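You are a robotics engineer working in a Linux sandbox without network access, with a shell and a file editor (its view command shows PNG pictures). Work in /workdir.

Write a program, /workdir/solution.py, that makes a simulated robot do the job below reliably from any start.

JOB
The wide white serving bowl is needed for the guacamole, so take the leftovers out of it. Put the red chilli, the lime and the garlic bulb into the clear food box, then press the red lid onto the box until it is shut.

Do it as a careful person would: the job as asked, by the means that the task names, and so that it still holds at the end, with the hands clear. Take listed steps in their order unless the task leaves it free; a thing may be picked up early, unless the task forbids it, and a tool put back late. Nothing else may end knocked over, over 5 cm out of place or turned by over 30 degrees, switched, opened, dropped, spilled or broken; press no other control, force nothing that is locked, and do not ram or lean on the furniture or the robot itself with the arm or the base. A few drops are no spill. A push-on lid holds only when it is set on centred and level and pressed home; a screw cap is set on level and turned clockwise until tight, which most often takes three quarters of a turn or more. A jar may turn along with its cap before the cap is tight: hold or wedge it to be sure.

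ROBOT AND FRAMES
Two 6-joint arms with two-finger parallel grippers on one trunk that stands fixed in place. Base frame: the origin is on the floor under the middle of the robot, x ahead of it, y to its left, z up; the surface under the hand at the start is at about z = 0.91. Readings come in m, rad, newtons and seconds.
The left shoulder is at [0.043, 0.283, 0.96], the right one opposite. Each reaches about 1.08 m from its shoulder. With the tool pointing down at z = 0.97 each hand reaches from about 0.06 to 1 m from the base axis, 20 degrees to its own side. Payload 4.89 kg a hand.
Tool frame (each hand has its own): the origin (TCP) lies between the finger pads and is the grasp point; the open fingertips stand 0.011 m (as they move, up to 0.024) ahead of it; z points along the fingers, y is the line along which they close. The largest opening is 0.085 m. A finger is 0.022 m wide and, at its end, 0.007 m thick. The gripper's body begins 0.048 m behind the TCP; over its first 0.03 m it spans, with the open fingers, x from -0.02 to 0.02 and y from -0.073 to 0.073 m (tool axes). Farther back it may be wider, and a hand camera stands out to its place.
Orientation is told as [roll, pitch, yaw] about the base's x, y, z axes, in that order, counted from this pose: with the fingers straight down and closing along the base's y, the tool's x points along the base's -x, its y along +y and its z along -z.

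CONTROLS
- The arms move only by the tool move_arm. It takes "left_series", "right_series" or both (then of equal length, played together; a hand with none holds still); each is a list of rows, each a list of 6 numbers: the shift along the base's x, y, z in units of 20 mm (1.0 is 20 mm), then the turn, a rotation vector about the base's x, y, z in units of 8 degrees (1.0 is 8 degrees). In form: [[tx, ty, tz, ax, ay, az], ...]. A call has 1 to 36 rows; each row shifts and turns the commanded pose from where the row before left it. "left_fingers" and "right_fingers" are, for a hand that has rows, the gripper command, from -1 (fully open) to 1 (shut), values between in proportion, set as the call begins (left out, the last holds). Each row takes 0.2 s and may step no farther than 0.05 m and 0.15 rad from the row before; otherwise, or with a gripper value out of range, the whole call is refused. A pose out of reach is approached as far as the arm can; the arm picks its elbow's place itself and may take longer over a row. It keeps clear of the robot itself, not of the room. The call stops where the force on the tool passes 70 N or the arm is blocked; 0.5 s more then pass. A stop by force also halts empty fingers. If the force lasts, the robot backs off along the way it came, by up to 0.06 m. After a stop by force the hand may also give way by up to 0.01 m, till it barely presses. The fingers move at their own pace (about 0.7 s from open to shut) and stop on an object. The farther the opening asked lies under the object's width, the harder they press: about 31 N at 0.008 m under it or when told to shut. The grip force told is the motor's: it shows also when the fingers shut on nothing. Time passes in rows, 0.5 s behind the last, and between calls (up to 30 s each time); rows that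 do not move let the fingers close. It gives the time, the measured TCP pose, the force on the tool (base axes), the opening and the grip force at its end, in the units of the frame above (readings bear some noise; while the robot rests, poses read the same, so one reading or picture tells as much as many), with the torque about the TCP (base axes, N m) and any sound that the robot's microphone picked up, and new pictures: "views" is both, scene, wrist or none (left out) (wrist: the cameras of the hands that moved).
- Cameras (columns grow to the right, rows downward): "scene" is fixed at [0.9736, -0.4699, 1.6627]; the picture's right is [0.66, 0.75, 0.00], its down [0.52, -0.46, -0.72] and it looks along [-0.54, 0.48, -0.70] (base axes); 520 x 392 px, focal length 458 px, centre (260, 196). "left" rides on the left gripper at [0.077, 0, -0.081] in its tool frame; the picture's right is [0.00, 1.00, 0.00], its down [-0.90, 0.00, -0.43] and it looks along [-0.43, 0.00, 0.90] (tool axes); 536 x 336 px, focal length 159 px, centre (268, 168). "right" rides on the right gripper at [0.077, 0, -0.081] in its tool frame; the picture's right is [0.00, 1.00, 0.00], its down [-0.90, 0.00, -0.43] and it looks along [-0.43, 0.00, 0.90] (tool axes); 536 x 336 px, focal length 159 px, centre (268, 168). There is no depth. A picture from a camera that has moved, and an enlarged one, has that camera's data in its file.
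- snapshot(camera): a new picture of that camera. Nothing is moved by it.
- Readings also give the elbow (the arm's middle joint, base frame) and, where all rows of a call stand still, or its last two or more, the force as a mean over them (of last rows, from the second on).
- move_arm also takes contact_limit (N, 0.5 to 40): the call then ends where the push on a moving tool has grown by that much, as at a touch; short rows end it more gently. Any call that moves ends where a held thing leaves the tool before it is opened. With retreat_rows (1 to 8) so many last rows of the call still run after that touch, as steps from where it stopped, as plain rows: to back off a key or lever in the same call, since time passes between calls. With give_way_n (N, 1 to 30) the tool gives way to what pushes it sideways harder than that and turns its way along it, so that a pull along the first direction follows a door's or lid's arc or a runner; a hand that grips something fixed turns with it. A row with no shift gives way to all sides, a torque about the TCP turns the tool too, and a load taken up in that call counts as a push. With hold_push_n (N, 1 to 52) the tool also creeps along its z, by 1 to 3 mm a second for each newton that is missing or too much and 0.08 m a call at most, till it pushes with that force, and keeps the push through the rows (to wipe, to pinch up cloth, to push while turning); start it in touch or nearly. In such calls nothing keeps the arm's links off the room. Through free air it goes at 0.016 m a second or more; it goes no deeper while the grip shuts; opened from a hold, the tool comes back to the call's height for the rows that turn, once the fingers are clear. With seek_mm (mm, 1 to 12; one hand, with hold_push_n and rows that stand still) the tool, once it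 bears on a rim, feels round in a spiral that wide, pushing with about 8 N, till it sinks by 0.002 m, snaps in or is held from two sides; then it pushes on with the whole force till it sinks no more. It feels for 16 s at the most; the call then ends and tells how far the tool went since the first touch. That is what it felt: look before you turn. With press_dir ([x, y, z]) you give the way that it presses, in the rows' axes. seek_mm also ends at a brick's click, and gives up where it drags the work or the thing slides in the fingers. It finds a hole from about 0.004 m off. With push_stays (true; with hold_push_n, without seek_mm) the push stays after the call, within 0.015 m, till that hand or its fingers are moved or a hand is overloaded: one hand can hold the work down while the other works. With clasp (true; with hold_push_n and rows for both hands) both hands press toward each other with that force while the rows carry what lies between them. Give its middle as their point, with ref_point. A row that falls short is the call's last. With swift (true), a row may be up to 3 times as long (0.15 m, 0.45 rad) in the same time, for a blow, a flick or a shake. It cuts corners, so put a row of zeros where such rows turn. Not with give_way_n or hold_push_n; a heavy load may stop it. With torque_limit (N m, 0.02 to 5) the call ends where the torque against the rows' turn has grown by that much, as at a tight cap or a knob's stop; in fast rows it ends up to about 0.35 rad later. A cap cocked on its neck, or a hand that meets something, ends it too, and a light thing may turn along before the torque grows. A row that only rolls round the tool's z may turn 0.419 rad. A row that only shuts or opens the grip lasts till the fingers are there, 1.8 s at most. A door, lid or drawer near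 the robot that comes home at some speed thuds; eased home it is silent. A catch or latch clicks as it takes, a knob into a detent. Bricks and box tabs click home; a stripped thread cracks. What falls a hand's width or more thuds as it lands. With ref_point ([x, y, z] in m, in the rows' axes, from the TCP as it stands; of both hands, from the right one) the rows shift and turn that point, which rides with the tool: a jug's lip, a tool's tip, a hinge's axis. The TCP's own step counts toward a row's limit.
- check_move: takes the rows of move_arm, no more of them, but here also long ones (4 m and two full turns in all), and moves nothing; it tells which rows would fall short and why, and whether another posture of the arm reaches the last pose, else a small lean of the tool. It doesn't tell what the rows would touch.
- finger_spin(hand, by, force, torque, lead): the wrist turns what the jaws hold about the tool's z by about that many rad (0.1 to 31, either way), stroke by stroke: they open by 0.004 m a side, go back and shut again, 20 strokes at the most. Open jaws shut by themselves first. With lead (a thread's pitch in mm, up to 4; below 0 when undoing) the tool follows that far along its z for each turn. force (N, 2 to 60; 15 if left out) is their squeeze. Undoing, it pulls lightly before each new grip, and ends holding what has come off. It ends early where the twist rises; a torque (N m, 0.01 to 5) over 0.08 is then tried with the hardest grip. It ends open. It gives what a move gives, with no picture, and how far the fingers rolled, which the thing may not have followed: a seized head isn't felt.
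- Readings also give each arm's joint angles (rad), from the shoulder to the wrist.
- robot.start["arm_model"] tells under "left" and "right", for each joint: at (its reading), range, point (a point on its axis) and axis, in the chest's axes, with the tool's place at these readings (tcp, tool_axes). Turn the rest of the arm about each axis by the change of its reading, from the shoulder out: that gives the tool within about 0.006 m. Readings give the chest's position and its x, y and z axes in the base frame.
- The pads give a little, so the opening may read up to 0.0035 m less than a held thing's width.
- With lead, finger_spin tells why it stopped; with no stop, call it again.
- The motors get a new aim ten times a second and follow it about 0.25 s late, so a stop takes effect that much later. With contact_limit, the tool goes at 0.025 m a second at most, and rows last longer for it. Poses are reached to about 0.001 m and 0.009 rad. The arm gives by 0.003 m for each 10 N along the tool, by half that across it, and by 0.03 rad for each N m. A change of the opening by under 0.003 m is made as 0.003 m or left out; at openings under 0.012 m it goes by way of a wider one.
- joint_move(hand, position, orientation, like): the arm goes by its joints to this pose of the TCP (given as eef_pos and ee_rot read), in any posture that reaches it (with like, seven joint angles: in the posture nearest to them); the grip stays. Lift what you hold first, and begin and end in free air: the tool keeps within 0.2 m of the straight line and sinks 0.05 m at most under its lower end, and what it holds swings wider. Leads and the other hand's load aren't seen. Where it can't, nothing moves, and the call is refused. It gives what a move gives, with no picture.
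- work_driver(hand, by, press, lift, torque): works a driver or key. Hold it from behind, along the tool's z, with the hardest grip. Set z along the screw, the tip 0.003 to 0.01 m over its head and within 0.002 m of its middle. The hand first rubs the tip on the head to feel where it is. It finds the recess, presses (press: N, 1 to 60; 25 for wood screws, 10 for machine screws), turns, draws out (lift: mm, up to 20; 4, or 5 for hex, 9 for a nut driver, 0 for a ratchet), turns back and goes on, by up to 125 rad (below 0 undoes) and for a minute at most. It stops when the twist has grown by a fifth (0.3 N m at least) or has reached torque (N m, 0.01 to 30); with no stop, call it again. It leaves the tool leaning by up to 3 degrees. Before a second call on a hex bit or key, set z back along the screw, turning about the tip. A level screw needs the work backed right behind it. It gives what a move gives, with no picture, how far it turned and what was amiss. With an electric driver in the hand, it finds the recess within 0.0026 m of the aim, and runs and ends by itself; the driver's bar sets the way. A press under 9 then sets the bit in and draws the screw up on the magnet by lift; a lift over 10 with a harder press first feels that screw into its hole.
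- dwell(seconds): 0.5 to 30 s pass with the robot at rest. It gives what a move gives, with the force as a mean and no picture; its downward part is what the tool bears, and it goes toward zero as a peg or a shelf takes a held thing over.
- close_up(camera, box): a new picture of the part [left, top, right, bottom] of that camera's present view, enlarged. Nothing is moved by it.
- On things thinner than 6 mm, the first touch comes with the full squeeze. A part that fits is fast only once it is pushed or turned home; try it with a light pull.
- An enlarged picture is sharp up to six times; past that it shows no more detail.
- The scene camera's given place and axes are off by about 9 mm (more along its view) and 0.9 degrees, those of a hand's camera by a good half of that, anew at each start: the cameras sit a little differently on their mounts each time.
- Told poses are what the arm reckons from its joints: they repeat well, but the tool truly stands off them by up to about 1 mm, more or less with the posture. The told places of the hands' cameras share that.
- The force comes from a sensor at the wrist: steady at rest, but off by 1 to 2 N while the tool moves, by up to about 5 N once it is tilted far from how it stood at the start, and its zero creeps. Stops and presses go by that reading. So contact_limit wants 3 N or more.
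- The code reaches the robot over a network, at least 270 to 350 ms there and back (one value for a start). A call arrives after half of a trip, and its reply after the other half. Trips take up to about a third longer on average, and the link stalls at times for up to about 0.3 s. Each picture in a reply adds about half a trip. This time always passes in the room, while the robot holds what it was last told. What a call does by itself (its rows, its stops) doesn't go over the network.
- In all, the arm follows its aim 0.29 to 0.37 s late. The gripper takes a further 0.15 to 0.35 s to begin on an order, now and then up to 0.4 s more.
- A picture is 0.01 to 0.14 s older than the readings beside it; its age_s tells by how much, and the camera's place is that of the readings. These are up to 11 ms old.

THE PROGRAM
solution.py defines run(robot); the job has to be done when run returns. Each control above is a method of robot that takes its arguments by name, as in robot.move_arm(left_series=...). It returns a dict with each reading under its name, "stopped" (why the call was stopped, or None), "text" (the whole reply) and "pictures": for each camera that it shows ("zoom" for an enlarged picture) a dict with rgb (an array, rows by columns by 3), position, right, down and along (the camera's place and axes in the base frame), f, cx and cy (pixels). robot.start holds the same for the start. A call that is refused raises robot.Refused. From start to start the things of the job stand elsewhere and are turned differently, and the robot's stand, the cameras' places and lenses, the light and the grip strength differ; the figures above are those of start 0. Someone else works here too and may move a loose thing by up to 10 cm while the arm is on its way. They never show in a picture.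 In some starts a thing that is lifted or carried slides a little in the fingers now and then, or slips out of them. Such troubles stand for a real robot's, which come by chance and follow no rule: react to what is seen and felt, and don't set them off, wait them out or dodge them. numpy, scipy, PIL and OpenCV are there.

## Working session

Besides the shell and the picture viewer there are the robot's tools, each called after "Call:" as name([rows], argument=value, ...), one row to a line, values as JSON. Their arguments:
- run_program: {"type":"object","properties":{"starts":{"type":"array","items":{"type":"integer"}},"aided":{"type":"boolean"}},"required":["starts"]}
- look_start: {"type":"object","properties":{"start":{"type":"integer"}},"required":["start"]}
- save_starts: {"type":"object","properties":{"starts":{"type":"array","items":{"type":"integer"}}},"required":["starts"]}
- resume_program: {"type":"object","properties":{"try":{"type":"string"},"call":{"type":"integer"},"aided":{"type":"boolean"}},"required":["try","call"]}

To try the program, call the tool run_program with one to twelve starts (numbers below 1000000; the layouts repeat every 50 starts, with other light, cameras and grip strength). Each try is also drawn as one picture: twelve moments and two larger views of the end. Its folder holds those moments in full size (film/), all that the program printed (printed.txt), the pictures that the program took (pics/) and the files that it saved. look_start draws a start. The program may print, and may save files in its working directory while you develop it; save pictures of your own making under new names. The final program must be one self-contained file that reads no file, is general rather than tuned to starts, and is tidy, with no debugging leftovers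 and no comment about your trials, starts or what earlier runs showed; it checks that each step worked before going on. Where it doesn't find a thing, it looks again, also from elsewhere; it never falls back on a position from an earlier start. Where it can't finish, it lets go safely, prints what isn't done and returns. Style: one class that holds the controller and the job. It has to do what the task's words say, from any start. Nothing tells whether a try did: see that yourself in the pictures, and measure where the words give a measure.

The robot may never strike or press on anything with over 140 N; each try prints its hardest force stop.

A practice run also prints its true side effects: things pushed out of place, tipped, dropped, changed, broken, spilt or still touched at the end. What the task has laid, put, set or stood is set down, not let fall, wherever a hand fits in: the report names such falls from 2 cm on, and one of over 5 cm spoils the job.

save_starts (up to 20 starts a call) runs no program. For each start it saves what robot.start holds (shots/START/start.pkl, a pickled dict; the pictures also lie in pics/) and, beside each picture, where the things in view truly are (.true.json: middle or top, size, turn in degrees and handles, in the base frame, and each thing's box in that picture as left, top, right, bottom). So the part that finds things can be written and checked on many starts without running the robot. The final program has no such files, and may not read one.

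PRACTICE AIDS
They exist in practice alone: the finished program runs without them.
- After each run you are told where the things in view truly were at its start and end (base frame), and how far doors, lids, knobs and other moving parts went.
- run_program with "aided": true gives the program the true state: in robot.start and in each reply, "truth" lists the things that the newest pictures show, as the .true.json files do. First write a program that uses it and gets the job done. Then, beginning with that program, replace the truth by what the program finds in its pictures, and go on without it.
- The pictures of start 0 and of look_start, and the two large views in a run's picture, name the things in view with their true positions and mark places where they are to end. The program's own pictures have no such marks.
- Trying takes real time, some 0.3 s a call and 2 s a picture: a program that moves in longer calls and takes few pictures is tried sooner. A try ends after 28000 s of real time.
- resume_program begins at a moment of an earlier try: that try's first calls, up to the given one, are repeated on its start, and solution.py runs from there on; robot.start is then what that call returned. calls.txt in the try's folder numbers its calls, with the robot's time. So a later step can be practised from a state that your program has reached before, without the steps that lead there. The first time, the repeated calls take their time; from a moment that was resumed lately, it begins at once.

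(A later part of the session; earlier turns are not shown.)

```bash
cd /workdir && sed -n 420,900p main.py
```

```text
                continue
            before, after = fit[[a - 1, a], [b, b - 1]], fit[[a + 1, a], [b, b + 1]]
            bend = 2 * fit[a, b] - before - after
            if bend.min() > 0.03:
                pairs.append([(i, j), (i + a - reach, j + b - reach) + (after - before) / bend / 2])
        return np.array(pairs).reshape(-1, 2, 2)

    def calibrate(self, hand, pictures):
        """Finds how the camera sits on its mount, so that the counter's pattern coincides in all pictures."""
        x, y, _ = np.mean([picture["position"] for picture in pictures], 0)
        spacing = 0.0015
        grid = self.grid((x - 0.25, x + 0.4, y - 0.35, y + 0.35), spacing, COUNTER)
        views = [self.view(hand, picture) for picture in pictures]
        red, yellow, bright = self.colours(np.vstack([self.sample(view.rgb, self.project(view, grid)) for view in views]), 1.5)
        beige = (bright > 3.9) & (yellow > np.percentile(yellow[bright > 3.9], 60) - 0.15) & (red < 0.4)
        self.tone[hand] = Record(red=np.median(red[beige]), yellow=np.median(yellow[beige]), bright=np.median(bright[beige]))
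        for reach, scale in ((15, 0.001), (4, 0.0004), (3, 0.0003)):
            views = [self.view(hand, picture) for picture in pictures]
            textures = [self.counter_texture(view, grid) for view in views]
            links = []
            for a, b in combinations(range(len(views)), 2):
                points = grid[0, 0] + np.pad(self.match_patches(textures[a], textures[b], reach) * spacing, ((0, 0), (0, 0), (0, 1)))
                links.append((a, self.project(views[a], points[:, 0]), b, self.project(views[b], points[:, 1])))

            def misfit(mount):
                seen = [self.view(hand, picture, mount) for picture in pictures]
                gaps = [self.on_plane(seen[a], at_a, COUNTER) - self.on_plane(seen[b], at_b, COUNTER) for a, at_a, b, at_b in links]
                return np.append(np.vstack(gaps)[:, :2], 0.02 * mount)

            for loss in ("soft_l1", "cauchy"):
                result = least_squares(misfit, self.mount[hand], loss=loss, f_scale=scale, x_scale=0.01)
                self.mount[hand] = result.x
        return len(result.fun) > 400 and np.median(abs(result.fun)) < 0.0006

    # ------------------------------------------------------------------ finding the box, the bowl and the lid

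    def contrast(self, name, view):
        """An image that rises where one leaves the thing, and where that image can be trusted."""
        red, yellow, bright = self.colours(view.rgb, 0.7)
        tone = self.tone[view.camera]
        if name == "lid":
            rgb = cv2.GaussianBlur(view.rgb.astype(np.float32), (0, 0), 0.6)
            image, usable = (rgb[..., 1] - rgb[..., 0]) / (rgb.sum(-1) + 15) * 0.8, rgb.max(-1) > 0.3 * np.exp(tone.bright)
        else:
            image, usable = yellow, (bright > tone.bright - 1.1) & (red < tone.red + 0.42) & (red > tone.red - 0.25)
        return image, cv2.erode(usable.astype(np.float32), np.ones((3, 3)))

    def search(self, name, views, area, height=None):
        """The place and turn within `area` where the thing's outline best meets the edges in the views."""
        spacing, shape = 0.003, SHAPES[name]
        points, normals = self.outline(*shape.outline)
        half = int(np.abs(points).max() * 1.15 / spacing) + 1
        height = shape.z if height is None else height
        grid = self.grid(np.array(area) + half * spacing * np.array([-1, 1, -1, 1]), spacing, height + shape.levels[-1][1] / 2)
        field, count = 0, 0
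        for view in views:
            image, usable = (self.sample(layer, self.project(view, grid)) for layer in self.contrast(name, view))
            usable = cv2.erode((usable > 0.99).astype(np.float32), np.ones((3, 3)))
            slope = np.stack(np.gradient(cv2.GaussianBlur(image, (0, 0), 0.8)), -1)
            field = field + slope / np.sqrt((slope ** 2).sum(-1, keepdims=True) + 0.012 ** 2) * usable[..., None]
            count = count + usable
        field /= np.maximum(count, max(1, len(views) / 3))[..., None]
        best = Record(score=-1)
        for yaw in np.radians([0] if name == "bowl" else np.arange(0, 180, 4)):
            axes = self.turn(yaw * UP)
            kernel = np.zeros((2 * half + 1, 2 * half + 1, 2), np.float32)
            np.add.at(kernel, tuple(np.round((points @ axes.T)[:, :2].T / spacing).astype(int) + half), (normals @ axes.T)[:, :2] / len(points))
            scores = sum(cv2.filter2D(field[..., k], -1, kernel[..., k]) for k in (0, 1))[half:-half, half:-half]
            i, j = np.unravel_index(scores.argmax(), scores.shape)
            if scores[i, j] > best.score:
                best = Record(score=scores[i, j], position=np.append(grid[i + half, j + half, :2], height), axes=axes)
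        return best

    def trace_edges(self, name, view, layers, position, axes, reach):
        """Looks for the thing's edge across its expected silhouette."""
        points, normals = self.outline(*SHAPES[name].outline)
        levels = np.stack([points - inset * normals + height * UP for inset, height in SHAPES[name].levels])
        sights = self.unit(levels @ axes.T + position - view.origin)
        outward, tangent = normals @ axes.T, np.cross(UP, normals) @ axes.T
        across = np.cross(tangent, sights[0])
        across *= np.sign((across * outward).sum(-1, keepdims=True))
        model = levels[(sights * across).sum(-1).argmax(0), np.arange(len(points))]
        world = model @ axes.T + position
        pixels = self.project(view, world)
        along = self.project(view, world + 0.001 * tangent) - pixels
        normal = self.unit(along[:, ::-1] * (1, -1))
        normal *= np.sign((normal * (self.project(view, world + 0.001 * across) - pixels)).sum(-1, keepdims=True))
        scale = np.linalg.norm(world - view.origin, axis=1) / view.f
        width = round(2 * max(1.5, 0.0007 / np.median(scale)))
        span = int(2 * max(reach / np.median(scale), 2)) + width
        steps = np.arange(-span, span + 1) / 2
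        lines = pixels[:, None] + steps[:, None] * normal[:, None]
        profile = np.mean([self.sample(layers[0], lines + k * along[:, None]) for k in np.linspace(-1, 1, 5)], 0)
        usable = cv2.erode((self.sample(layers[1], lines) > 0.99).astype(np.uint8), np.ones((1, 2 * width + 1))) > 0
        usable[:, :width] = usable[:, -width:] = False
        rise = np.where(usable, cv2.filter2D(profile, -1, np.sign(np.arange(-width, width + 1.0))[None] / width), -1)
        peak = np.clip(rise.argmax(1), 1, len(steps) - 2)
        before, top, after = (rise[np.arange(len(points)), peak + k] for k in (-1, 0, 1))
        found = (top > 0.045) & (before > -1) & (after > -1)
        offset = steps[peak] + (after - before) / np.maximum(2 * top - before - after, 1e-6) / 4
        return Record(view=view, model=model[found], pixels=(pixels + offset[:, None] * normal)[found], normal=normal[found],
                      scale=scale[found], facing=normals[found], in_sight=usable[:, span].sum())

    def fit_outline(self, name, views, start, free=(0, 1, 5), stiffness=0.02):
        """Refines a pose on the silhouette, in the `free` ones of its three shifts and three turns."""
        layers = [self.contrast(name, view) for view in views]
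        free, change = list(free), np.zeros(len(free))

        def moved(values):
            full = np.zeros(6)
            full[free] = values
            return start.position + full[:3], self.turn(full[3:]) @ start.axes

        def misfit(values):
            position, axes = moved(values)
            gaps = [((edge.pixels - self.project(edge.view, edge.model @ axes.T + position)) * edge.normal).sum(-1) * edge.scale for edge in edges]
            return np.concatenate([*gaps, values * stiffness])

        for reach in (0.008, 0.005, 0.003, 0.0015):
            edges = [self.trace_edges(name, view, layer, *moved(change), reach) for view, layer in zip(views, layers)]
            result = least_squares(misfit, change, loss="cauchy", f_scale=reach / 5, x_scale=0.01)
            change = result.x
        facing = np.vstack([edge.facing for edge in edges])[abs(result.fun[:-len(free)]) < (0.002 if name == "bowl" else 0.001), :2]
        share = len(facing) / max(1, sum(edge.in_sight for edge in edges))
        position, axes = moved(change)
        return Record(position=position, axes=axes, share=share, sure=share > 0.55 and len(facing) > 50 and np.linalg.eigvalsh(facing.T @ facing)[0] > 10)

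    def rough_lid(self, view):
        """The lid's pose in any attitude, roughly, from the outline of the largest red patch."""
        red, _, bright = self.colours(view.rgb, 1.0)
        tone, best = self.tone[view.camera], Record(error=np.inf)
        mask = cv2.morphologyEx((red > tone.red + 0.5).astype(np.uint8), cv2.MORPH_OPEN, self.disc(7))
        hiding = cv2.dilate(((bright < tone.bright - 1.5) & (mask == 0)).astype(np.uint8), self.disc(9), borderType=cv2.BORDER_CONSTANT, borderValue=1)
        for contour in sorted(cv2.findContours(mask, cv2.RETR_EXTERNAL, cv2.CHAIN_APPROX_NONE)[0], key=cv2.contourArea)[-1:]:
            pixels = contour[::len(contour) // 150 + 1, 0]
            pixels = pixels[hiding[pixels[:, 1], pixels[:, 0]] == 0] + 0.5
            if len(pixels) < 30:
                break
            flat, rays = self.on_plane(view, pixels, COUNTER + 0.04), self.rays(view, pixels)
            yaw = self.heading(np.linalg.svd(flat - flat.mean(0), full_matrices=False)[2][0])

            def placed(values):
                return Record(position=values[:3], axes=self.turn(values[5] * UP) @ self.turn(np.append(values[3:5], 0)))

            def misfit(values):
                lid = placed(values)
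                normal = lid.axes[:, 2]
                return self.outward("lid", view.origin + rays * (((lid.position - view.origin) @ normal + 0.009) / (rays @ normal))[:, None], lid)

            for tilt in ((0, 0), (0.7, 0), (-0.7, 0), (0, 0.4), (0, -0.4)):
                result = least_squares(misfit, [*flat.mean(0), *tilt, yaw], loss="soft_l1", f_scale=0.002, x_scale=[0.01] * 3 + [0.2] * 3, max_nfev=40)
                if result.cost < best.error and COUNTER - 0.015 < result.x[2] < BOWL_RIM + 0.02:
                    best = placed(result.x)
                    best.error = result.cost
        return best if np.isfinite(best.error) else None

    def fits(self, name, view, area):
        """Yields poses that the thing may have in the view. The lid need not lie flat on the counter."""
        old = self.things.get(name)
        if old is not None and abs(old.position[2] - SHAPES[name].z) < 1e-6:
            yield self.fit_outline(name, [view], old)
        yield self.fit_outline(name, [view], self.search(name, [view], area))
        for start in (old, self.rough_lid(view)) if name == "lid" else ():
            if start is not None:
                found = self.fit_outline(name, [view], start, range(6))
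                if found.position[2] < COUNTER + 0.004:
                    flat = Record(position=np.append(found.position[:2], COUNTER), axes=self.turn(self.heading(found.axes[:, 0]) * UP))
                    found = self.fit_outline(name, [view], flat)
                yield found

    def detect(self, name, view, area=WORK_AREA):
        """Updates a thing's pose if the view shows it within the area."""
        best = Record(share=0)
        for found in self.fits(name, view, area):
            if found.sure and found.share > best.share:
                best = found
            if best.share > 0.85:
                break
        if best.share:
            self.update(name, best)
        return best.share > 0

    def measure(self, name, view):
        """Updates a thing's pose if the view shows it near where it was."""
        x, y, _ = self.things[name].position
        return self.detect(name, view, (x - 0.05, x + 0.05, y - 0.05, y + 0.05))

    def update(self, name, found):
        """Notes a new pose, with the same end ahead as before; what lies in a vessel goes with it."""
        old = self.things.get(name)
        if old is not None:
            if old.axes[:, 0] @ found.axes[:, 0] < 0:
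                found.axes = found.axes @ self.turn(np.pi * UP)
            for key, food in self.foods.items():
                if self.vessel_at(food.centre) == name:
                    self.foods[key] = self.carried(self.within(food, old.position, old.axes), found.position, found.axes)
        self.things[name] = found

    def survey(self, hands, first=None):
        """Yields views of the whole counter from one place after another."""
        places = [(0.55, 0.0), (0.55, 0.27), (0.55, -0.27), (0.75, 0.2), (0.75, -0.2), (0.42, 0.15), (0.42, -0.15), (0.6, 0.48), (0.6, -0.48)]
        for x, y in places if first is None else [first[:2], *places]:
            hand = "left" if y >= 0 else "right"
            if hand not in hands:
                hand = hands[0]
                if SIDE[hand] * y < -0.3:
                    continue
            self.look_down(hand, np.array([x, y]), COUNTER + 0.32, yaw=0)
            yield self.view(hand, self.snapshot(hand))

    def locate(self, name, hand, hands=tuple(SIDE)):
        """Measures a thing from above, looking round for it if it is not where it was; gives the view."""
        others = self.survey(hands)
        while True:
            for _ in range(2 if name in self.things else 0):
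                self.look_down(hand, self.things[name].position, max(self.things[name].position[2] + 0.18, BOWL_RIM + 0.13))
                view = self.close_up(hand, self.things[name].position, SHAPES[name].outline[0] + 0.02)
                if self.measure(name, view):
                    return view
                if not self.detect(name, self.view(hand, self.snapshot(hand))):
                    break
            if not any(self.detect(name, view) for view in others):
                raise RuntimeError(f"the {name} was not found")

    # ------------------------------------------------------------------ finding the foods

    def facing_view(self, view, point, radius):
        """The view redrawn as if aimed straight at a point, at a fixed scale there."""
        along = self.unit(point - view.origin)
        right = self.unit(np.cross(view.axes[:, 1], along))
        half = int(radius / FOOD_PIXEL)
        aimed = Record(camera=view.camera, origin=view.origin, axes=np.column_stack([right, np.cross(along, right), along]),
                       f=np.linalg.norm(point - view.origin) / FOOD_PIXEL, centre=np.array([half, half], float))
        pixels = np.stack(np.meshgrid(*[np.arange(2 * half) + 0.5] * 2), -1)
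        aimed.rgb = self.sample(view.rgb, self.project(view, view.origin + self.rays(aimed, pixels)))
        return aimed

    def food_blobs(self, name, view, in_bowl):
        """Outlines of the patches that have the food's colour, and a mask of what may hide a part of them."""
        tone = self.tone[view.camera]
        red, yellow, bright = (layer - level for layer, level in zip(self.colours(view.rgb, 1.0), (tone.red, tone.yellow, tone.bright)))
        masks = {"chilli": red > 0.5, "lime": (red < -0.1) & (0.5 * yellow - 0.75 * red > 0.08)}
        hiding = bright < -1.5
        for other, mask in masks.items():
            hiding = (hiding & ~mask) if other == name else (hiding | mask)
        if name not in masks:
            pink = red - KY * yellow
            hiding |= (red < -0.2) | (bright < -1.2) | (pink > 0.13)
            outlines = self.round_patches(red + KR * bright if in_bowl else np.clip(pink, -0.03, 0.06) + KB * bright, hiding)
            insides = [cv2.fillPoly(np.zeros(pink.shape, np.uint8), [outline], 1) > 0 for outline in outlines]
            return [outline for outline, inside in zip(outlines, insides)
                    if inside.sum() * FOOD_PIXEL ** 2 > 0.0011 and np.median(pink[inside]) > 0.018 and np.median(yellow[inside]) < -0.15], hiding
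        mask = binary_fill_holes(masks[name]).astype(np.uint8)
        mask = cv2.morphologyEx(mask, cv2.MORPH_OPEN, self.disc(3 if name == "chilli" else 21))
        contours = cv2.findContours(mask, cv2.RETR_EXTERNAL, cv2.CHAIN_APPROX_NONE)[0]
        return [contour[:, 0] for contour in contours if 0.0004 < cv2.contourArea(contour) * FOOD_PIXEL ** 2 < 0.0045], hiding

    @staticmethod
    def disc(size):
        return cv2.getStructuringElement(cv2.MORPH_ELLIPSE, (size, size))

    def round_patches(self, layer, hiding):
        """Outlines of the patches of the garlic's size in which a layer is higher than round about."""
        usable = cv2.erode((~hiding).astype(np.float32), self.disc(5))
        layer = cv2.GaussianBlur(layer * usable, (0, 0), 2) / (cv2.GaussianBlur(usable, (0, 0), 2) + 1e-4)
        radius = RADIUS["garlic bulb"] / FOOD_PIXEL
        span = np.arange(-int(1.45 * radius), int(1.45 * radius) + 1)
        distance = np.hypot(*np.meshgrid(span, span)) / radius
        means = []
        for zone, least in ((distance < 0.85, 0.5), ((distance > 1.12) & (distance < 1.45), 0.25)):
            share, total = (cv2.filter2D(image, -1, zone / zone.sum(), borderType=cv2.BORDER_CONSTANT) for image in (usable, layer * usable))
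            means.append(np.where(share > least, total / (share + 1e-6), np.nan))
        score = np.nan_to_num(means[0] - means[1])
        rows, columns = np.indices(score.shape)
        outlines = []
        while score.max() > KS and len(outlines) < 3:
            i, j = np.unravel_index(score.argmax(), score.shape)
            distance = np.hypot(rows - i, columns - j) / radius
            mask = (layer > (means[0][i, j] + means[1][i, j]) / 2) & (usable > 0) & (distance < 1.4)
            contours = cv2.findContours(cv2.morphologyEx(mask.astype(np.uint8), cv2.MORPH_OPEN, self.disc(KD)), cv2.RETR_EXTERNAL, cv2.CHAIN_APPROX_NONE)[0]
            outlines += [contour[:, 0] for contour in sorted(contours, key=cv2.contourArea)[-1:]]
            score[distance < 1.2] = 0
        return outlines

    def fit_food(self, name, origin, rays, free, start, held):
        """Fits the food's balls to rays along its outline, of which the `free` ones graze it and the others may hit it.

        The food is taken to rest on what is under it or, if it is held, to be near `start`.
        """
        shown = FOODS[name][:, 0] <= CHILLI_RED_END
        side = self.unit(np.cross(UP, start.axis))

        def placed(values):
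            return Record(centre=values[:3], axis=self.unit(start.axis + values[3] * side + values[4] * UP), bow=start.bow + values[5] * side)

        def gaps(food):
            centres, radii = self.balls(name, food)
            if name == "chilli":
                radii = radii * (1 - CHILLI_FLATNESS * min(1, (np.cross(food.bow, rays[0]) ** 2).sum()))
            distances = (np.linalg.norm(np.cross(centres[shown] - origin, rays[:, None]), axis=-1) - radii[shown]).min(1)
            return np.where(free, distances, np.maximum(distances, 0))

        def misfit(values):
            food = placed(values)
            if held:
                prior = [*(0.6 * (food.centre - start.centre)), *(0.01 * (food.axis - start.axis))]
            else:
                prior = [food.centre[2] - self.resting_height(name, food.centre), 0.025 * food.axis[2], 1e-4 * values[3]]
            prior += [0.0003 * values[5], 0.02 * max(0, np.linalg.norm(food.bow) - 1.1)]
            distances = gaps(food)
            return np.append(np.sign(distances) * 0.0015 * np.sqrt(np.log1p((distances / 0.0015) ** 2)), 1.2 * np.array(prior))

        food = placed(least_squares(misfit, np.append(start.centre, [0, 0, 0]), x_scale=[0.01, 0.01, 0.01, 0.3, 0.3, 1], max_nfev=40).x)
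        food.error = np.minimum(abs(gaps(food)), 0.005).sum() / free.sum()
        return food

    def spot(self, name, view, point, radius, held=None):
        """The food's pose if the view shows it within `radius` of a point, else None."""
        view = self.facing_view(view, point, radius + HALF_LENGTH[name] + 0.02)
        in_bowl = self.vessel_at(point) == "bowl"
        outlines, hiding = self.food_blobs(name, view, in_bowl)
        hiding = cv2.dilate(hiding.astype(np.uint8), self.disc(11)) > 0
        found = []
        for outline in outlines:
            pixels = outline[np.linspace(0, len(outline) - 1, 90).astype(int)]
            free = ~hiding[pixels[:, 1], pixels[:, 0]]
            if free.mean() < max(0.3, 70 / len(outline)):
                continue
            flat = self.on_plane(view, pixels + 0.5, point[2])
            flat = self.on_plane(view, pixels + 0.5, self.resting_height(name, flat.mean(0)))
            axis = np.linalg.svd(flat - flat.mean(0), full_matrices=False)[2][0]
            bows = (-0.6, 0.6) if name == "chilli" else (0,)
            starts = [Record(centre=flat.mean(0) + 0.008 * way, axis=way, bow=bow * np.cross(UP, way)) for way in (axis, -axis) for bow in bows]
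            for start in starts if held is None else [held]:
                found.append(self.fit_food(name, view.origin, self.rays(view, pixels + 0.5), free, start, held is not None))
        found = [food for food in found if food.error < (0.003 if name == "garlic bulb" else 0.0024) and np.linalg.norm((food.centre - point)[:2]) < radius]
        if held is None:
            found = [food for food in found if (self.vessel_at(food.centre) == "bowl") == in_bowl
                     and -0.008 < food.centre[2] - self.resting_height(name, food.centre) < 0.05]
        return min(found, key=lambda food: food.error, default=None)

    def note_foods(self, vessel, hand):
        """Notes the foods that the camera sees in a vessel."""
        middle = np.append(self.things[vessel].position[:2], COUNTER + 0.025)
        view = self.close_up(hand, middle, 0.095)
        seen = {name: self.spot(name, view, middle, 0.085) for name in FOODS if self.held is None or name != self.held.name}
        seen = {name: food for name, food in seen.items() if food is not None and self.vessel_at(food.centre) == vessel}
        self.foods.update(seen)
        return seen

    def inspect(self, vessel, hand):
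        self.locate(vessel, hand)
        return self.note_foods(vessel, hand)

    def find_food(self, name, first, set_down=False):
        """Looks for a food in the vessels, beginning with `first`, then on the counter, then all over again from other sides.

        A food that has just been set down in the box and is in neither vessel's picture lies hidden where it was put.
        """
        last = self.foods.pop(name, None)
        for turn in (0, 1.3):
            for vessel in sorted(INSIDES, key=lambda vessel: vessel != first):
                self.inspect(vessel, "left")
                if name not in self.foods and turn:
                    middle = self.middle_yaw("left", self.things[vessel].position)
                    yaw = self.yaw_and_tilt("left", *self.aim["left"])[0]
                    self.look_down("left", self.things[vessel].position, BOWL_RIM + 0.13, yaw - np.copysign(turn, yaw - middle))
                    self.note_foods(vessel, "left")
                if name in self.foods:
                    return
            if not set_down and self.search_counter(name, last and last.centre):
                return
        if not set_down:
            raise RuntimeError(f"the {name} was not found")
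        self.foods[name] = last

    def search_counter(self, name, lost_at):
        """Looks over the open counter, first where the food was last, and confirms each find from close above."""
        for view in self.survey(tuple(SIDE), lost_at):
            under = np.append(view.origin[:2], COUNTER + 0.02)
            for offset in product((-0.13, 0, 0.13), (-0.13, 0, 0.13), (0,)):
                food = None if self.vessel_at(under + offset) == "bowl" else self.spot(name, view, under + offset, 0.13)
                if food is not None:
                    hand = self.handiest(food.centre, view.camera)
                    self.look_down(hand, food.centre, BOWL_RIM + 0.13)
                    food = self.spot(name, self.close_up(hand, food.centre, 0.09), food.centre, 0.04)
                if food is not None:
                    self.foods[name] = food
                    return True
        return False

    # ------------------------------------------------------------------ handling the foods

    @staticmethod
    def tilts(*degrees):
        """Level rotation vectors of these sizes in many directions, and no tilt at all."""
        return [np.zeros(3)] + [np.radians(size) * np.array([np.cos(way), np.sin(way), 0])
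                                for size in degrees for way in np.arange(0, 2 * np.pi, np.pi / (4 if size < 20 else 6))]

    @staticmethod
    def extent(name, food, way):
        """How far a food's body reaches from its middle line in a direction."""
        return (FOODS[name][:, 2] + (name != "chilli") * FOODS[name][:, 0] * (food.axis @ way)).max()

    @staticmethod
    def point_on(name, food, along):
        return food.centre + along * food.axis + np.interp(along, *FOODS[name].T[:2]) * food.bow

    def room_at(self, name, position, axes, width, opening):
        """The least clearance of the hand as it comes down round a food and closes on it, or the reverse."""
        points = np.vstack([self.hand_points(width), *(self.hand_points(opening) - back * UP for back in (0, 0.012, 0.024))])
        return self.clearance(points @ axes.T + position + 0.003 * UP, self.vessel_at(position), name).min()

    def can_approach(self, hand, position, axes):
        return all(self.reaches(hand, position - back * axes[:, 2], axes) for back in (0, APPROACH))

    def plan_grasp(self, name, hand):
        """The grasp within reach that keeps the hand clearest of the vessel and the other foods."""
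        food = self.foods[name]
        thin, ahead = name == "chilli", self.heading(food.axis)
        if thin:
            turns, tilts = (0, np.pi), np.radians([*product((0, -7, 7, -15, 15), (0, -10, 10, -20, 20, -30, 30), (0,))])
            holds = [*product((0.004, 0.012, 0.019, 0.026), (0.0065,), (0.01, 0.016))]
        else:
            turns, tilts = np.arange(0, 2 * np.pi, np.pi / 12), self.tilts(8, 16, 28)
            holds = [*product((0,), (0.009,), (0.013, 0.024))]
        best = Record(score=-np.inf)
        for turn, tilt in product(turns, tilts):
            axes = self.attitude(ahead + turn, self.turn(ahead * UP) @ tilt)
            width = 2 * self.extent(name, food, axes[:, 1])
            awkward = 0.004 * np.linalg.norm(tilt) + 0.25 * width + 0.012 * thin * np.linalg.norm(tilt)
            awkward += 0.0003 * abs(self.yaw_and_tilt(hand, food.centre, axes)[0] - self.middle_yaw(hand, food.centre))
            for along, depth, spare in holds:
                position = self.point_on(name, food, along) - (self.tip_ahead(width) - depth) * axes[:, 2]
                score, opening = 0.1 * spare - 0.08 * abs(along - 0.014) - awkward, min(width + spare, MAX_OPENING)
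                if score + GRASP_ROOM > best.score and self.can_approach(hand, position, axes):
                    room = self.room_at(name, position, axes, width, opening)
                    if score + min(room, GRASP_ROOM) > best.score:
                        best = Record(score=score + min(room, GRASP_ROOM), position=position, axes=axes, opening=opening, width=width, room=room)
        if not np.isfinite(best.score):
            raise RuntimeError(f"the {name} is out of reach")
        return best

    def squeeze(self, hand, width, force):
        """Closes the fingers step by step until they hold with about this force; tells whether something of this width is there."""
        asked = min(width + 0.006, self.opening(hand))
        while asked > max(width - 0.014, 0.006):
            asked -= FINGER_STEP
            self.set_fingers(hand, asked)
            if self.grip_force(hand) > 1:
                missing = (force - self.grip_force(hand)) / GRIP_STIFFNESS
                if missing > FINGER_STEP / 4:
                    if missing < FINGER_STEP:
                        self.set_fingers(hand, asked + FINGER_STEP)
                    self.set_fingers(hand, asked - missing)
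                if self.grip_force(hand) > force / 2:
                    return True
        return False

    def pick(self, name, hand, grasp):
        """Takes a food up, after a last look that it has not moved; tells whether it is in the hand."""
        food, axes, back = self.foods[name], grasp.axes, APPROACH * grasp.axes[:, 2]
        self.travel(hand, grasp.position - back, axes, opening=grasp.opening)
        seen = self.spot(name, self.close_up(hand, food.centre, 0.08), food.centre, 0.012)
        if seen is None:
            return False
        trim = (seen.centre - food.centre) * (0.5, 0.5, 0)
        food.centre, position = food.centre + trim, grasp.position + trim
        if self.move(hand, (position - back, axes), (position - back / 8, axes), step=0.005, touch=4):
            self.move(hand, (position, axes), step=0.0015, touch=3)
        if (position - self.pose(hand)[0]) @ axes[:, 2] < 0.005:
            if self.squeeze(hand, grasp.width, GRIP_FORCE[name]):
                self.held = Record(name=name, hand=hand, pose=self.within(food, *self.pose(hand)), taken_at=self.aim[hand])
                self.shift(hand, -back, step=0.012)
                if self.still_holding():
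                    return True
            self.set_fingers(hand, grasp.opening)
        self.move(hand, (position - back, axes), step=0.012)
        return False

    def set_aside(self, wanted, hand):
```

```bash
cd /workdir && sed -n 900,1400p main.py
```

```text
    def set_aside(self, wanted, hand):
        """Moves the food that crowds another most round the bowl's axis, so that it comes to rest as it did before."""
        point = self.point_on(wanted, self.foods[wanted], 0.024 * (wanted == "chilli"))
        others = [name for name, food in self.foods.items() if name != wanted and self.vessel_at(food.centre) == "bowl"]
        name = min(others, key=lambda name: np.linalg.norm(self.foods[name].centre - point) - RADIUS[name])
        centre, grasp = self.foods[name].centre, self.plan_grasp(name, hand)
        middle, best = self.things["bowl"].position, Record(score=-np.inf)
        for angle in np.radians(np.arange(50, 311, 10)):
            spin = self.turn(angle * UP)
            position, place = (middle + spin @ (spot - middle) for spot in (grasp.position, centre))
            room = min(self.room_at(name, position, spin @ grasp.axes, grasp.width, grasp.width + RELEASE_GAP), self.food_clearance(place, name) - RADIUS[name])
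            score = np.linalg.norm(place - point) + 6 * min(room, 0.002)
            if score > best.score and self.can_approach(hand, position, spin @ grasp.axes):
                best = Record(score=score, spin=spin)
        if not np.isfinite(best.score) or not self.pick(name, hand, grasp):
            return
        position, axes = self.held.taken_at
        position, axes = middle + best.spin @ (position - middle), best.spin @ axes
        self.move(hand, (position - APPROACH * axes[:, 2], axes))
        if self.still_holding():
            self.move(hand, (position - 0.002 * UP, axes), step=0.005, touch=3)
            self.release()
            self.move(hand, (position - APPROACH * axes[:, 2], axes), step=0.012)

    def release(self):
        if self.still_holding():
            self.set_fingers(self.held.hand, self.opening(self.held.hand) + RELEASE_GAP)
        self.held = None

    def let_go(self):
        """Puts whatever is held back where it was taken."""
        if self.still_holding():
            hand, (position, axes) = self.held.hand, self.held.taken_at
            self.travel(hand, *self.reachable(hand, position - APPROACH * axes[:, 2], axes))
            self.move(hand, (position - 0.003 * UP, axes), step=0.005, touch=3)
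            self.release()
            self.shift(hand, -0.04 * axes[:, 2], step=0.012)

    def still_holding(self):
        """Checks the grip, and notes where the hand is in case the load has left it."""
        held = self.held
        if held is None:
            return False
        if held.name in FOODS:
            self.foods[held.name] = self.carried(held.pose, *self.pose(held.hand))
        else:
            self.things["lid"] = self.lid_in_hand(*self.pose(held.hand))
        if self.grip_force(held.hand) < 1 or self.opening(held.hand) < 0.006:
            self.held = None
        return self.held is not None

    def relief(self, ignore, margin):
        """A function that tells how low a rigid set of points can come over places in the box, keeping a margin sideways."""
        x, y, _ = self.things["box"].position
        grid = self.grid((x - 0.16, x + 0.16, y - 0.16, y + 0.16), 0.001, 0)
        heights = np.where(self.outward("bowl", grid) < 0.008, BOWL_RIM, np.interp(self.outward("box", grid) + margin, *INSIDES["box"].T))
        for name, food in self.foods.items():
            for centre, radius in zip(*self.balls(name, food)) if name != ignore else ():
                inside = (radius + margin / 2) ** 2 - ((grid - centre)[..., :2] ** 2).sum(-1)
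                heights = np.where(inside > 0, np.maximum(heights, centre[2] + np.sqrt(abs(inside))), heights)

        def lowest(points, places):
            cells = np.round((places[:, None, :2] + points[:, :2] - grid[0, 0, :2]) / 0.001).astype(int).clip(0, min(heights.shape) - 1)
            return (heights[cells[..., 0], cells[..., 1]] - points[:, 2]).max(1)

        return lowest

    def underside(self, name, food):
        """Points on the lower half of a food, from its middle."""
        centres, radii = self.balls(name, food)
        dips, ways = ((0.1, 0.8), 4) if name == "chilli" else ((0, 0.3, 0.6, 0.9, 1.2), 14)
        rays = [(np.cos(dip) * np.cos(way), np.cos(dip) * np.sin(way), -np.sin(dip))
                for dip in dips for way in self.heading(food.axis) + np.arange(ways) * 2 * np.pi / ways] + [(0, 0, -1)]
        return (centres[::2, None] + radii[::2, None, None] * np.array(rays)).reshape(-1, 3) - food.centre

    def plan_release(self):
        """Where and how to set the held food down: lowest in the box, flat on its floor, and leaving room for what follows."""
        held, box = self.held, self.things["box"]
        name, thin = held.name, held.name == "chilli"
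        opening = self.opening(held.hand) + RELEASE_GAP
        hand_points = self.hand_points(opening) - held.pose.centre
        lowest, snug = self.relief(name, 0.003), self.relief(name, 0.001)
        local = self.grid((-0.004, 0.005, -0.016, 0.017) if thin else (-0.044, 0.045, -0.012, 0.013), 0.002, 0).reshape(-1, 3)
        places = box.position + local @ box.axes.T
        wish = 0.7 * abs(local[:, 1]) if thin else 0.1 * abs(local[:, 0])
        if name == "lime" and "chilli" in self.foods:
            wish = 0.15 * (places - box.position) @ self.foods["chilli"].axis
        turns = [-self.heading(TOOL_DOWN @ held.pose.axis)] if thin else np.pi / 2 + np.radians([0, -15, 15, -30, 30])
        best = Record(cost=np.inf)
        for turn, flip, tilt in product(turns, (0, np.pi), self.tilts(8, 16, 24, 34)):
            axes = self.attitude(self.heading(box.axes[:, 0]) + turn + flip, box.axes @ tilt)
            food_points = self.underside(name, self.carried(held.pose, 0, axes))
            heights = np.maximum(lowest(hand_points @ axes.T, places) + 0.002, snug(food_points, places))
            fall = heights + food_points[:, 2].min() - BOX_FLOOR
            perch = snug(food_points, places) + food_points[:, 2].min() - BOX_FLOOR
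            costs = fall + 2 * np.maximum(fall - 0.012, 0) + 1.5 * perch - wish + 0.008 * np.linalg.norm(tilt)
            costs += 0.1 * thin * np.linalg.norm(np.cross(axes @ held.pose.axis, box.axes[:, 0]))
            costs += 0.0005 * abs(self.yaw_and_tilt(held.hand, box.position, axes)[0] - self.yaw_and_tilt(held.hand, *self.aim[held.hand])[0])
            k = costs.argmin()
            position = np.append(places[k, :2], heights[k]) - axes @ held.pose.centre
            over = position + (BOX_RIM + 0.015 - BOX_FLOOR - fall[k]) * UP
            if costs[k] < best.cost and self.reaches(held.hand, position, axes) and self.reaches(held.hand, over, axes):
                best = Record(cost=costs[k], position=position, over=over, axes=axes, opening=opening, fall=fall[k], perch=perch[k], local=local[k])
        if not np.isfinite(best.cost):
            raise RuntimeError("the box is out of reach")
        return best

    def check_grip(self):
        """Measures how the held food lies between the fingers."""
        held = self.held
        position, axes = self.pose(held.hand)
        expected = self.carried(held.pose, position, axes)
        seen = self.spot(held.name, self.close_up(held.hand, expected.centre, HALF_LENGTH[held.name] + 0.02), expected.centre, 0.03, expected)
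        if seen is not None:
            held.pose = self.within(seen, position, axes)

    def place(self):
        """Sets the held food down in the box; tells whether it stayed in the hand until then."""
        hand = self.held.hand
        for tries_left in reversed(range(4)):
            release = self.plan_release()
            self.look_down(hand, self.things["box"].position, BOX_RIM + 0.19, self.yaw_and_tilt(hand, release.position, release.axes)[0])
            if self.still_holding():
                self.inspect("box", hand)
            if not self.still_holding():
                return False
            self.check_grip()
            release, box = self.plan_release(), self.things["box"]
            self.travel(hand, release.over, release.axes)
            if not self.still_holding():
                return False
            in_place = self.measure("box", self.close_up(hand, box.position, 0.1)) and np.linalg.norm(self.things["box"].position - box.position) < 0.004
            if not in_place and (self.things["box"] is not box or self.detect("box", self.view(hand, self.snapshot(hand)))):
                continue
            self.move(hand, (release.position, release.axes), step=0.004, touch=3)
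            held_on = self.still_holding()
            if held_on and self.pose(hand)[0][2] - release.position[2] + release.fall < (0.022 if tries_left else 0.04):
                self.release()
            self.move(hand, (release.over, release.axes), step=0.01)
            if self.held is None:
                return held_on
        raise RuntimeError(f"there was no way to set the {self.held.name} down in the box")

    def tuck(self, name, tolerance):
        """Pushes the chilli toward a side of the box, or the lime toward an end; tells whether that was needed."""
        food, box, thin = self.foods[name], self.things["box"], name == "chilli"
        across = box.axes[:, int(thin)]
        way = across * np.copysign(1, across @ (food.centre - box.position))
        slack = TUCKED[name] - way @ (food.centre - box.position)
        if slack + 0.03 * thin * abs(food.axis @ way) < tolerance:
            return False
        hand, opening = self.handiest(food.centre + 0.07 * UP, "left"), 0.03 * thin
        lead = self.extent(name, food, way) + (FINGER_HALF_WIDTH if thin else 0.013)
        lowest = self.relief(None, 0.002)
        starts = food.centre - (lead + np.arange(0.002, 0.022, 0.001))[:, None] * way
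        ends = food.centre + (np.linspace(-0.002, slack, 6) - lead)[:, None] * way
        rest = self.relief(name, 0.002)
        best = Record(cost=np.inf)
        for flip, tilt in product((-np.pi / 2, np.pi / 2), self.tilts(6, 12, 24)):
            axes = self.attitude(self.heading(box.axes[:, 0]) + flip, box.axes @ tilt)
            tip = self.tip_ahead(opening) * axes[:, 2]
            points = self.hand_points(opening) @ axes.T - tip
            heights = np.maximum(lowest(points, starts), rest(points, ends).max()) + 0.002
            heights = np.maximum(heights, BOX_FLOOR + RADIUS[name] - 0.009)
            k = (heights - 0.2 * np.minimum(np.arange(len(starts)) * 0.001, 0.005)).argmin()
            start, end = (np.append(place[:2], heights[k]) - tip for place in (starts[k], ends[-1]))
            over = start + (BOX_RIM + 0.02 - heights[k]) * UP
            cost = heights[k] + 0.01 * np.linalg.norm(tilt)
            cost += 0.0003 * abs(self.yaw_and_tilt(hand, start, axes)[0] - self.yaw_and_tilt(hand, *self.aim[hand])[0])
            if cost < best.cost and all(self.reaches(hand, position, axes) for position in (over, start, end)):
                best = Record(cost=cost, over=over, start=start, end=end, axes=axes, height=heights[k])
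        if not np.isfinite(best.cost):
            return False
        self.travel(hand, best.over, best.axes, opening=opening)
        self.move(hand, (best.start, best.axes), step=0.004, touch=3)
        if self.pose(hand)[0][2] < best.start[2] + 0.004:
            self.move(hand, (np.append(best.end[:2], self.aim[hand][0][2]), best.axes), step=0.002, touch=4)
            self.shift(hand, -0.003 * way)
        self.shift(hand, (best.over[2] - self.aim[hand][0][2]) * UP, step=0.015)
        return True

    def carrier(self, name):
        """The left hand, unless the right one is much nearer to the farther of the food and the box."""
        far = {hand: max(np.linalg.norm((point - self.base[hand])[:2]) for point in (self.foods[name].centre, self.things["box"].position)) for hand in SIDE}
        return "right" if far["left"] > max(0.9, far["right"] + 0.03) else "left"

    def pack(self, name):
        """Brings one food into the box and moves it aside there if others are to follow."""
        self.find_food(name, "bowl")
        for attempt in range(10):
            if self.vessel_at(self.foods[name].centre) == "box":
                break
            hand, picked = self.carrier(name), False
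            grasp = self.plan_grasp(name, hand)
            crowded = sum(self.vessel_at(self.foods[other].centre) == "bowl" for other in self.foods) > 1 and self.vessel_at(grasp.position) == "bowl"
            if crowded and grasp.room < 0.001 and attempt % 3 < 2:
                self.set_aside(name, hand)
            else:
                picked = self.pick(name, hand, grasp)
            self.find_food(name, "box" if picked else "bowl", picked and self.place())
        if self.vessel_at(self.foods[name].centre) != "box":
            raise RuntimeError(f"the {name} could not be moved")
        self.undone.remove(name)
        for tolerance in (0.004, 0.011, 0.011) if name in TUCKED else ():
            if not self.tuck(name, tolerance):
                break
            self.find_food(name, "box", True)

    # ------------------------------------------------------------------ handling the lid

    @staticmethod
    def tool_for(grip, lid):
        """The tool's pose when it has a grip, given in the lid's frame, on the lid in this pose."""
        return lid.position + lid.axes @ grip.position, lid.axes @ grip.axes

    def seat(self, end):
        """The pose of the lid on the box's rim, turned by `end` against the box."""
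        box = self.things["box"]
        return Record(position=np.append(box.position[:2], BOX_RIM), axes=box.axes @ self.turn(end * UP))

    def off_seat(self):
        """How far the lid's corners lie from their places on the box, sideways and in height."""
        lid, corners = self.things["lid"], np.array([*product((-0.07, 0.07), (-0.035, 0.035), (0,))])
        seat = self.seat(np.pi * (lid.axes[:, 0] @ self.things["box"].axes[:, 0] < 0))
        gaps = lid.position - seat.position + corners @ (lid.axes - seat.axes).T
        return np.linalg.norm(gaps[:, :2], axis=1).max(), gaps[:, 2].max()

    def plan_pinch(self, view, avoid):
        """The hand and the grip on a long side of the lid's rim that let it be taken up and laid on the box most upright."""
        lid, best = self.things["lid"], Record(cost=np.inf)
        beside = self.grid((-0.03, 0.03, 0.06, 0.09), 0.0015, 0) @ lid.axes.T
        for hand, side, flip, lean, end in product(SIDE, (-1, 1), (0, np.pi), np.radians([0, -8, 8, -16, 16, -24, 24]), (0, np.pi)):
            axes = self.attitude(flip, (0, lean, 0))
            tip = np.array([0, side * LID_GRIP, LID_PANEL + FINGER_HALF_WIDTH * abs(np.sin(lean))])
            grip = Record(position=tip - self.tip_ahead(LID_OPENING) * axes[:, 2], axes=axes)
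            poses = [self.tool_for(grip, lid), self.tool_for(grip, self.seat(end))]
            if not all(self.reaches(hand, position + lift * UP, axes) for position, axes in poses for lift in (0, 0.025)):
                continue
            yaws = [self.yaw_and_tilt(hand, *pose)[0] for pose in poses]
            cost = 4 * abs(lean) + 0.2 * abs(yaws[1] - yaws[0]) + 0.6 * (side == avoid)
            cost += 0.3 * (1 - self.counter_texture(view, lid.position + side * beside)[1].mean())
            cost += 40 * max(0, 0.006 - self.clearance(self.hand_points(LID_OPENING) @ poses[0][1].T + poses[0][0], None).min())
            for yaw, (position, _) in zip(yaws, poses):
                cost += np.linalg.norm(position - self.base[hand]) + 0.04 * abs(yaw - self.middle_yaw(hand, position))
            if cost < best.cost:
                best = Record(cost=cost, hand=hand, side=side, grip=grip, end=end)
        if not np.isfinite(best.cost):
            raise RuntimeError("no hand reaches both the lid and the box")
        return best

    def reachable(self, hand, position, axes):
        """The pose itself or, if the arm is too short for it, the same place with the tool leaning."""
        if self.reaches(hand, position, axes):
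            return position, axes
        return self.leaning_pose(hand, position, self.yaw_and_tilt(hand, position, axes)[0])

    def take_lid(self, pinch):
        """Pinches the lid's rim, with the inner finger on its panel; tells whether the rim is between the fingers."""
        hand, lid = pinch.hand, self.things["lid"]
        position, axes = self.tool_for(pinch.grip, lid)
        self.make_room(hand, self.things["box"].position)
        self.travel(hand, *self.reachable(hand, position + 0.07 * lid.axes[:, 2], axes), opening=LID_OPENING)
        if not self.measure("lid", self.view(hand, self.snapshot(hand))) or np.linalg.norm(self.things["lid"].position - lid.position) > 0.015:
            return False
        lid = self.things["lid"]
        (position, axes), normal = self.tool_for(pinch.grip, lid), lid.axes[:, 2]
        depth = 0.004 if lid.position[2] == COUNTER else 0.002
        self.move(hand, (position + 0.045 * normal, axes))
        if self.move(hand, (position + 0.008 * normal, axes), step=0.005, touch=4):
            self.move(hand, (position - depth * normal, axes), step=0.0012, touch=3)
            self.set_fingers(hand, 0)
            if abs(self.opening(hand) - LID_RIM_WIDTH) < 0.003:
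                self.held = Record(name="lid", hand=hand, grip=pinch.grip, taken_at=self.aim[hand])
                return True
            self.set_fingers(hand, LID_OPENING)
        self.shift(hand, 0.04 * normal, step=0.012)
        return False

    def lid_in_hand(self, position, axes):
        """The pose of the held lid when the tool has this pose."""
        turned = axes @ self.held.grip.axes.T
        return Record(position=position - turned @ self.held.grip.position, axes=turned)

    def carry_lid(self, lid):
        """Brings the held lid level to a pose over the box, as low as the box and the bowl allow."""
        hand, start = self.held.hand, self.lid_in_hand(*self.aim[self.held.hand])
        rim, level = self.outline(*SHAPES["lid"].outline, 0.01)[0], self.turn(self.heading(start.axes[:, 0]) * UP)
        stations = [(start.position, start.axes), (start.position, level), (start.position + 0.6 * (lid.position - start.position), lid.axes), (lid.position, lid.axes)]
        for height in (BOX_RIM + 0.015, BOWL_RIM + 0.015):
            goals = [self.reachable(hand, *self.tool_for(self.held.grip, Record(position=np.append(place[:2], max(height, place[2])), axes=axes)))
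                     for place, axes in stations]
            passed = [self.lid_in_hand(*pose) for pose in self.path(hand, goals, 0.02)[4:]]
            if min(self.outward("bowl", pose.position + rim @ pose.axes.T).min() for pose in passed) > 0.008:
                break
        self.move(hand, *goals, step=0.03)

    def check_pinch(self, view):
        """Measures how the lid lies between the fingers; tells whether it is seen there."""
        position, axes = self.pose(self.held.hand)
        found = self.fit_outline("lid", [view], self.lid_in_hand(position, axes), range(6))
        if found.sure:
            self.held.grip = Record(position=(position - found.position) @ found.axes, axes=found.axes.T @ axes)
        return found.sure

    def lay_lid(self, end):
        """Lays the held lid on the box, aligned by a picture that shows both."""
        held, hand = self.held, self.held.hand
        for spread in (1, 1, 1.7, 1.7):
            box, beside = self.things["box"], self.seat(end)
            position, axes = self.tool_for(held.grip, beside)
            beside.position += spread * (0.45 * (beside.position - position) - 0.018 * axes[:, 0]) * (1, 1, 0)
            self.carry_lid(beside)
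            if not self.still_holding():
                return
            view = self.view(hand, self.snapshot(hand))
            if self.measure("box", view):
                if self.check_pinch(view) and np.linalg.norm(self.things["box"].position - box.position) < 0.012:
                    break
            elif not self.detect("box", view):
                self.locate("box", hand, (hand,))
        else:
            return self.let_go()
        position, axes = self.tool_for(held.grip, self.seat(end))
        self.move(hand, (np.append(position[:2], self.aim[hand][0][2] - 0.005), axes), (position + 0.001 * UP, axes), step=0.012)
        self.trim(hand, 0.0015)
        self.release()
        self.shift(hand, 0.025 * UP, step=0.012)

    def nudge_lid(self, hand):
        """Pushes a lid that hangs askew on the box from its low side, so that its high side drops over the rim as well."""
        lid, box = self.things["lid"], self.things["box"]
        slope, offset = lid.axes[:, 2] @ box.axes, (lid.position - box.position) @ box.axes
        k = 0 if abs(slope[0]) > 0.02 and abs(slope[1]) < 0.1 else 1
        way = -box.axes[:, k] * np.copysign(1, slope[k] if abs(slope[k]) > 0.02 else offset[k])
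        half = SHAPES["lid"].outline[k]
        edge = lid.position - half * way + (0.003 - half * abs(slope[k])) * UP
        hand, best = self.handiest(edge - 0.02 * way + 0.06 * UP, hand), Record(cost=np.inf)
        for flip, tilt in product((0, np.pi), self.tilts(8, 16, 26)):
            axes = self.attitude(self.heading(way) + flip, box.axes @ tilt)
            opening = 0.06 if k and abs(axes[2, 1]) < 0.01 else 0.01
            points = self.hand_points(opening) @ axes.T
            tips = points[points[:, 2] < points[:, 2].min() + 0.016]
            touching = edge - np.cross(UP, way) * (tips @ np.cross(UP, way)).mean() - way * (tips @ way).max() - UP * tips[:, 2].min()
            start = touching - 0.006 * way
            cost = 20 * np.linalg.norm(tilt) + abs(self.yaw_and_tilt(hand, start, axes)[0] - self.yaw_and_tilt(hand, *self.aim[hand])[0])
            clear = np.maximum(self.outward("bowl", start + points), (start + points)[:, 2] - BOWL_RIM).min() > 0.005
            if cost < best.cost and clear and self.reaches(hand, start + 0.04 * UP, axes):
                best = Record(cost=cost, start=start, touching=touching, axes=axes, opening=opening)
        if np.isfinite(best.cost):
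            self.travel(hand, best.start + 0.04 * UP, best.axes, opening=best.opening)
            if self.move(hand, (best.start, best.axes), step=0.004, touch=3):
                push = max(0.002, (box.position - lid.position) @ way) + 0.0015
                self.move(hand, (best.touching + push * way, best.axes), step=0.0015, touch=8)
                self.shift(hand, -0.004 * way)
            self.shift(hand, 0.04 * UP, step=0.015)

    def press_lid(self, hand):
        """Presses on the middle of the lid with shut fingers; tells whether it snapped home."""
        middle = np.append(self.things["lid"].position[:2], LID_SHUT + LID_PANEL)
        yaw = self.yaw_and_tilt(hand, *self.aim[hand])[0]
        axes = self.leaning_pose(hand, middle + 0.03 * UP, yaw, self.tip_ahead(0) * UP)[1]
        position = middle - self.tip_ahead(0) * axes[:, 2] + FINGER_HALF_WIDTH * abs(axes[2, 0]) * UP
        self.travel(hand, position + 0.03 * UP, axes, opening=0)
        self.heard = ""
        self.move(hand, (position - 0.025 * UP, axes), step=0.002, touch=LID_FORCE)
        home = self.pose(hand)[0][2] < position[2] + 0.003 and "snap" in self.heard
        self.move(hand, (position + 0.03 * UP, axes), step=0.008)
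        return home

    def close_box(self):
        """Lays the lid on the box, eases it over the rim and presses it; takes it up again if it slips away or will not snap."""
        hand, avoid, nudges, presses = "right", 0, 0, 0
        for _ in range(40):
            if "lid" in self.things:
                hand = self.handiest(self.things["lid"].position + 0.05 * UP, hand)
            view = self.locate("lid", hand)
            sideways, height = self.off_seat()
            on_box = sideways < 0.012 and -0.016 < height < 0.014
            if on_box and height > -0.005 and nudges < 4:
                nudges += 1
                self.nudge_lid(hand)
            elif on_box and presses < (2 if height < -0.005 else 1):
                presses += 1
                if self.press_lid(hand):
                    self.undone.remove("lid")
                    return
            else:
                pinch = self.plan_pinch(view, avoid)
                hand, avoid = pinch.hand, pinch.side
                if self.take_lid(pinch):
                    self.lay_lid(pinch.end)
                    avoid = nudges = presses = 0
        raise RuntimeError("the lid would not shut")

    # ------------------------------------------------------------------ the job

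    def look_around(self):
        """Calibrates the hand cameras on the counter's pattern and gets a first fix on the box, the bowl and the lid."""
        pictures = {hand: [self.robot.start["pictures"][hand]] for hand in SIDE}
        for stations in LOOKOUTS:
            for x, y, height, yaw in stations:
                self.play({hand: self.path(hand, [(np.array([x, side * y, COUNTER + height]), self.attitude(side * yaw))], 0.045) for hand, side in SIDE.items()})
                for hand in SIDE:
                    pictures[hand].append(self.snapshot(hand))
            if all([self.calibrate(hand, pictures[hand]) for hand in SIDE]):
                break
        views = [self.view(hand, picture) for hand in SIDE for picture in pictures[hand]]
        for name in SHAPES:
            found = self.search(name, views, WORK_AREA)
            if found.score > 0.55:
                self.things[name] = self.fit_outline(name, views, found)
        for name in INSIDES:
            if name not in self.things:
                self.locate(name, "left")

    def run(self):
        try:
            self.look_around()
            for name in FOODS:
                self.pack(name)
            self.close_box()
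        except (RuntimeError, self.robot.Refused) as trouble:
            print(f"Stopped, because {trouble}. Not done: {', '.join(self.undone)}.")
            self.let_go()
        for hand in SIDE:
            self.park(hand)


def run(robot):
    LeftoverPacker(robot).run()
```

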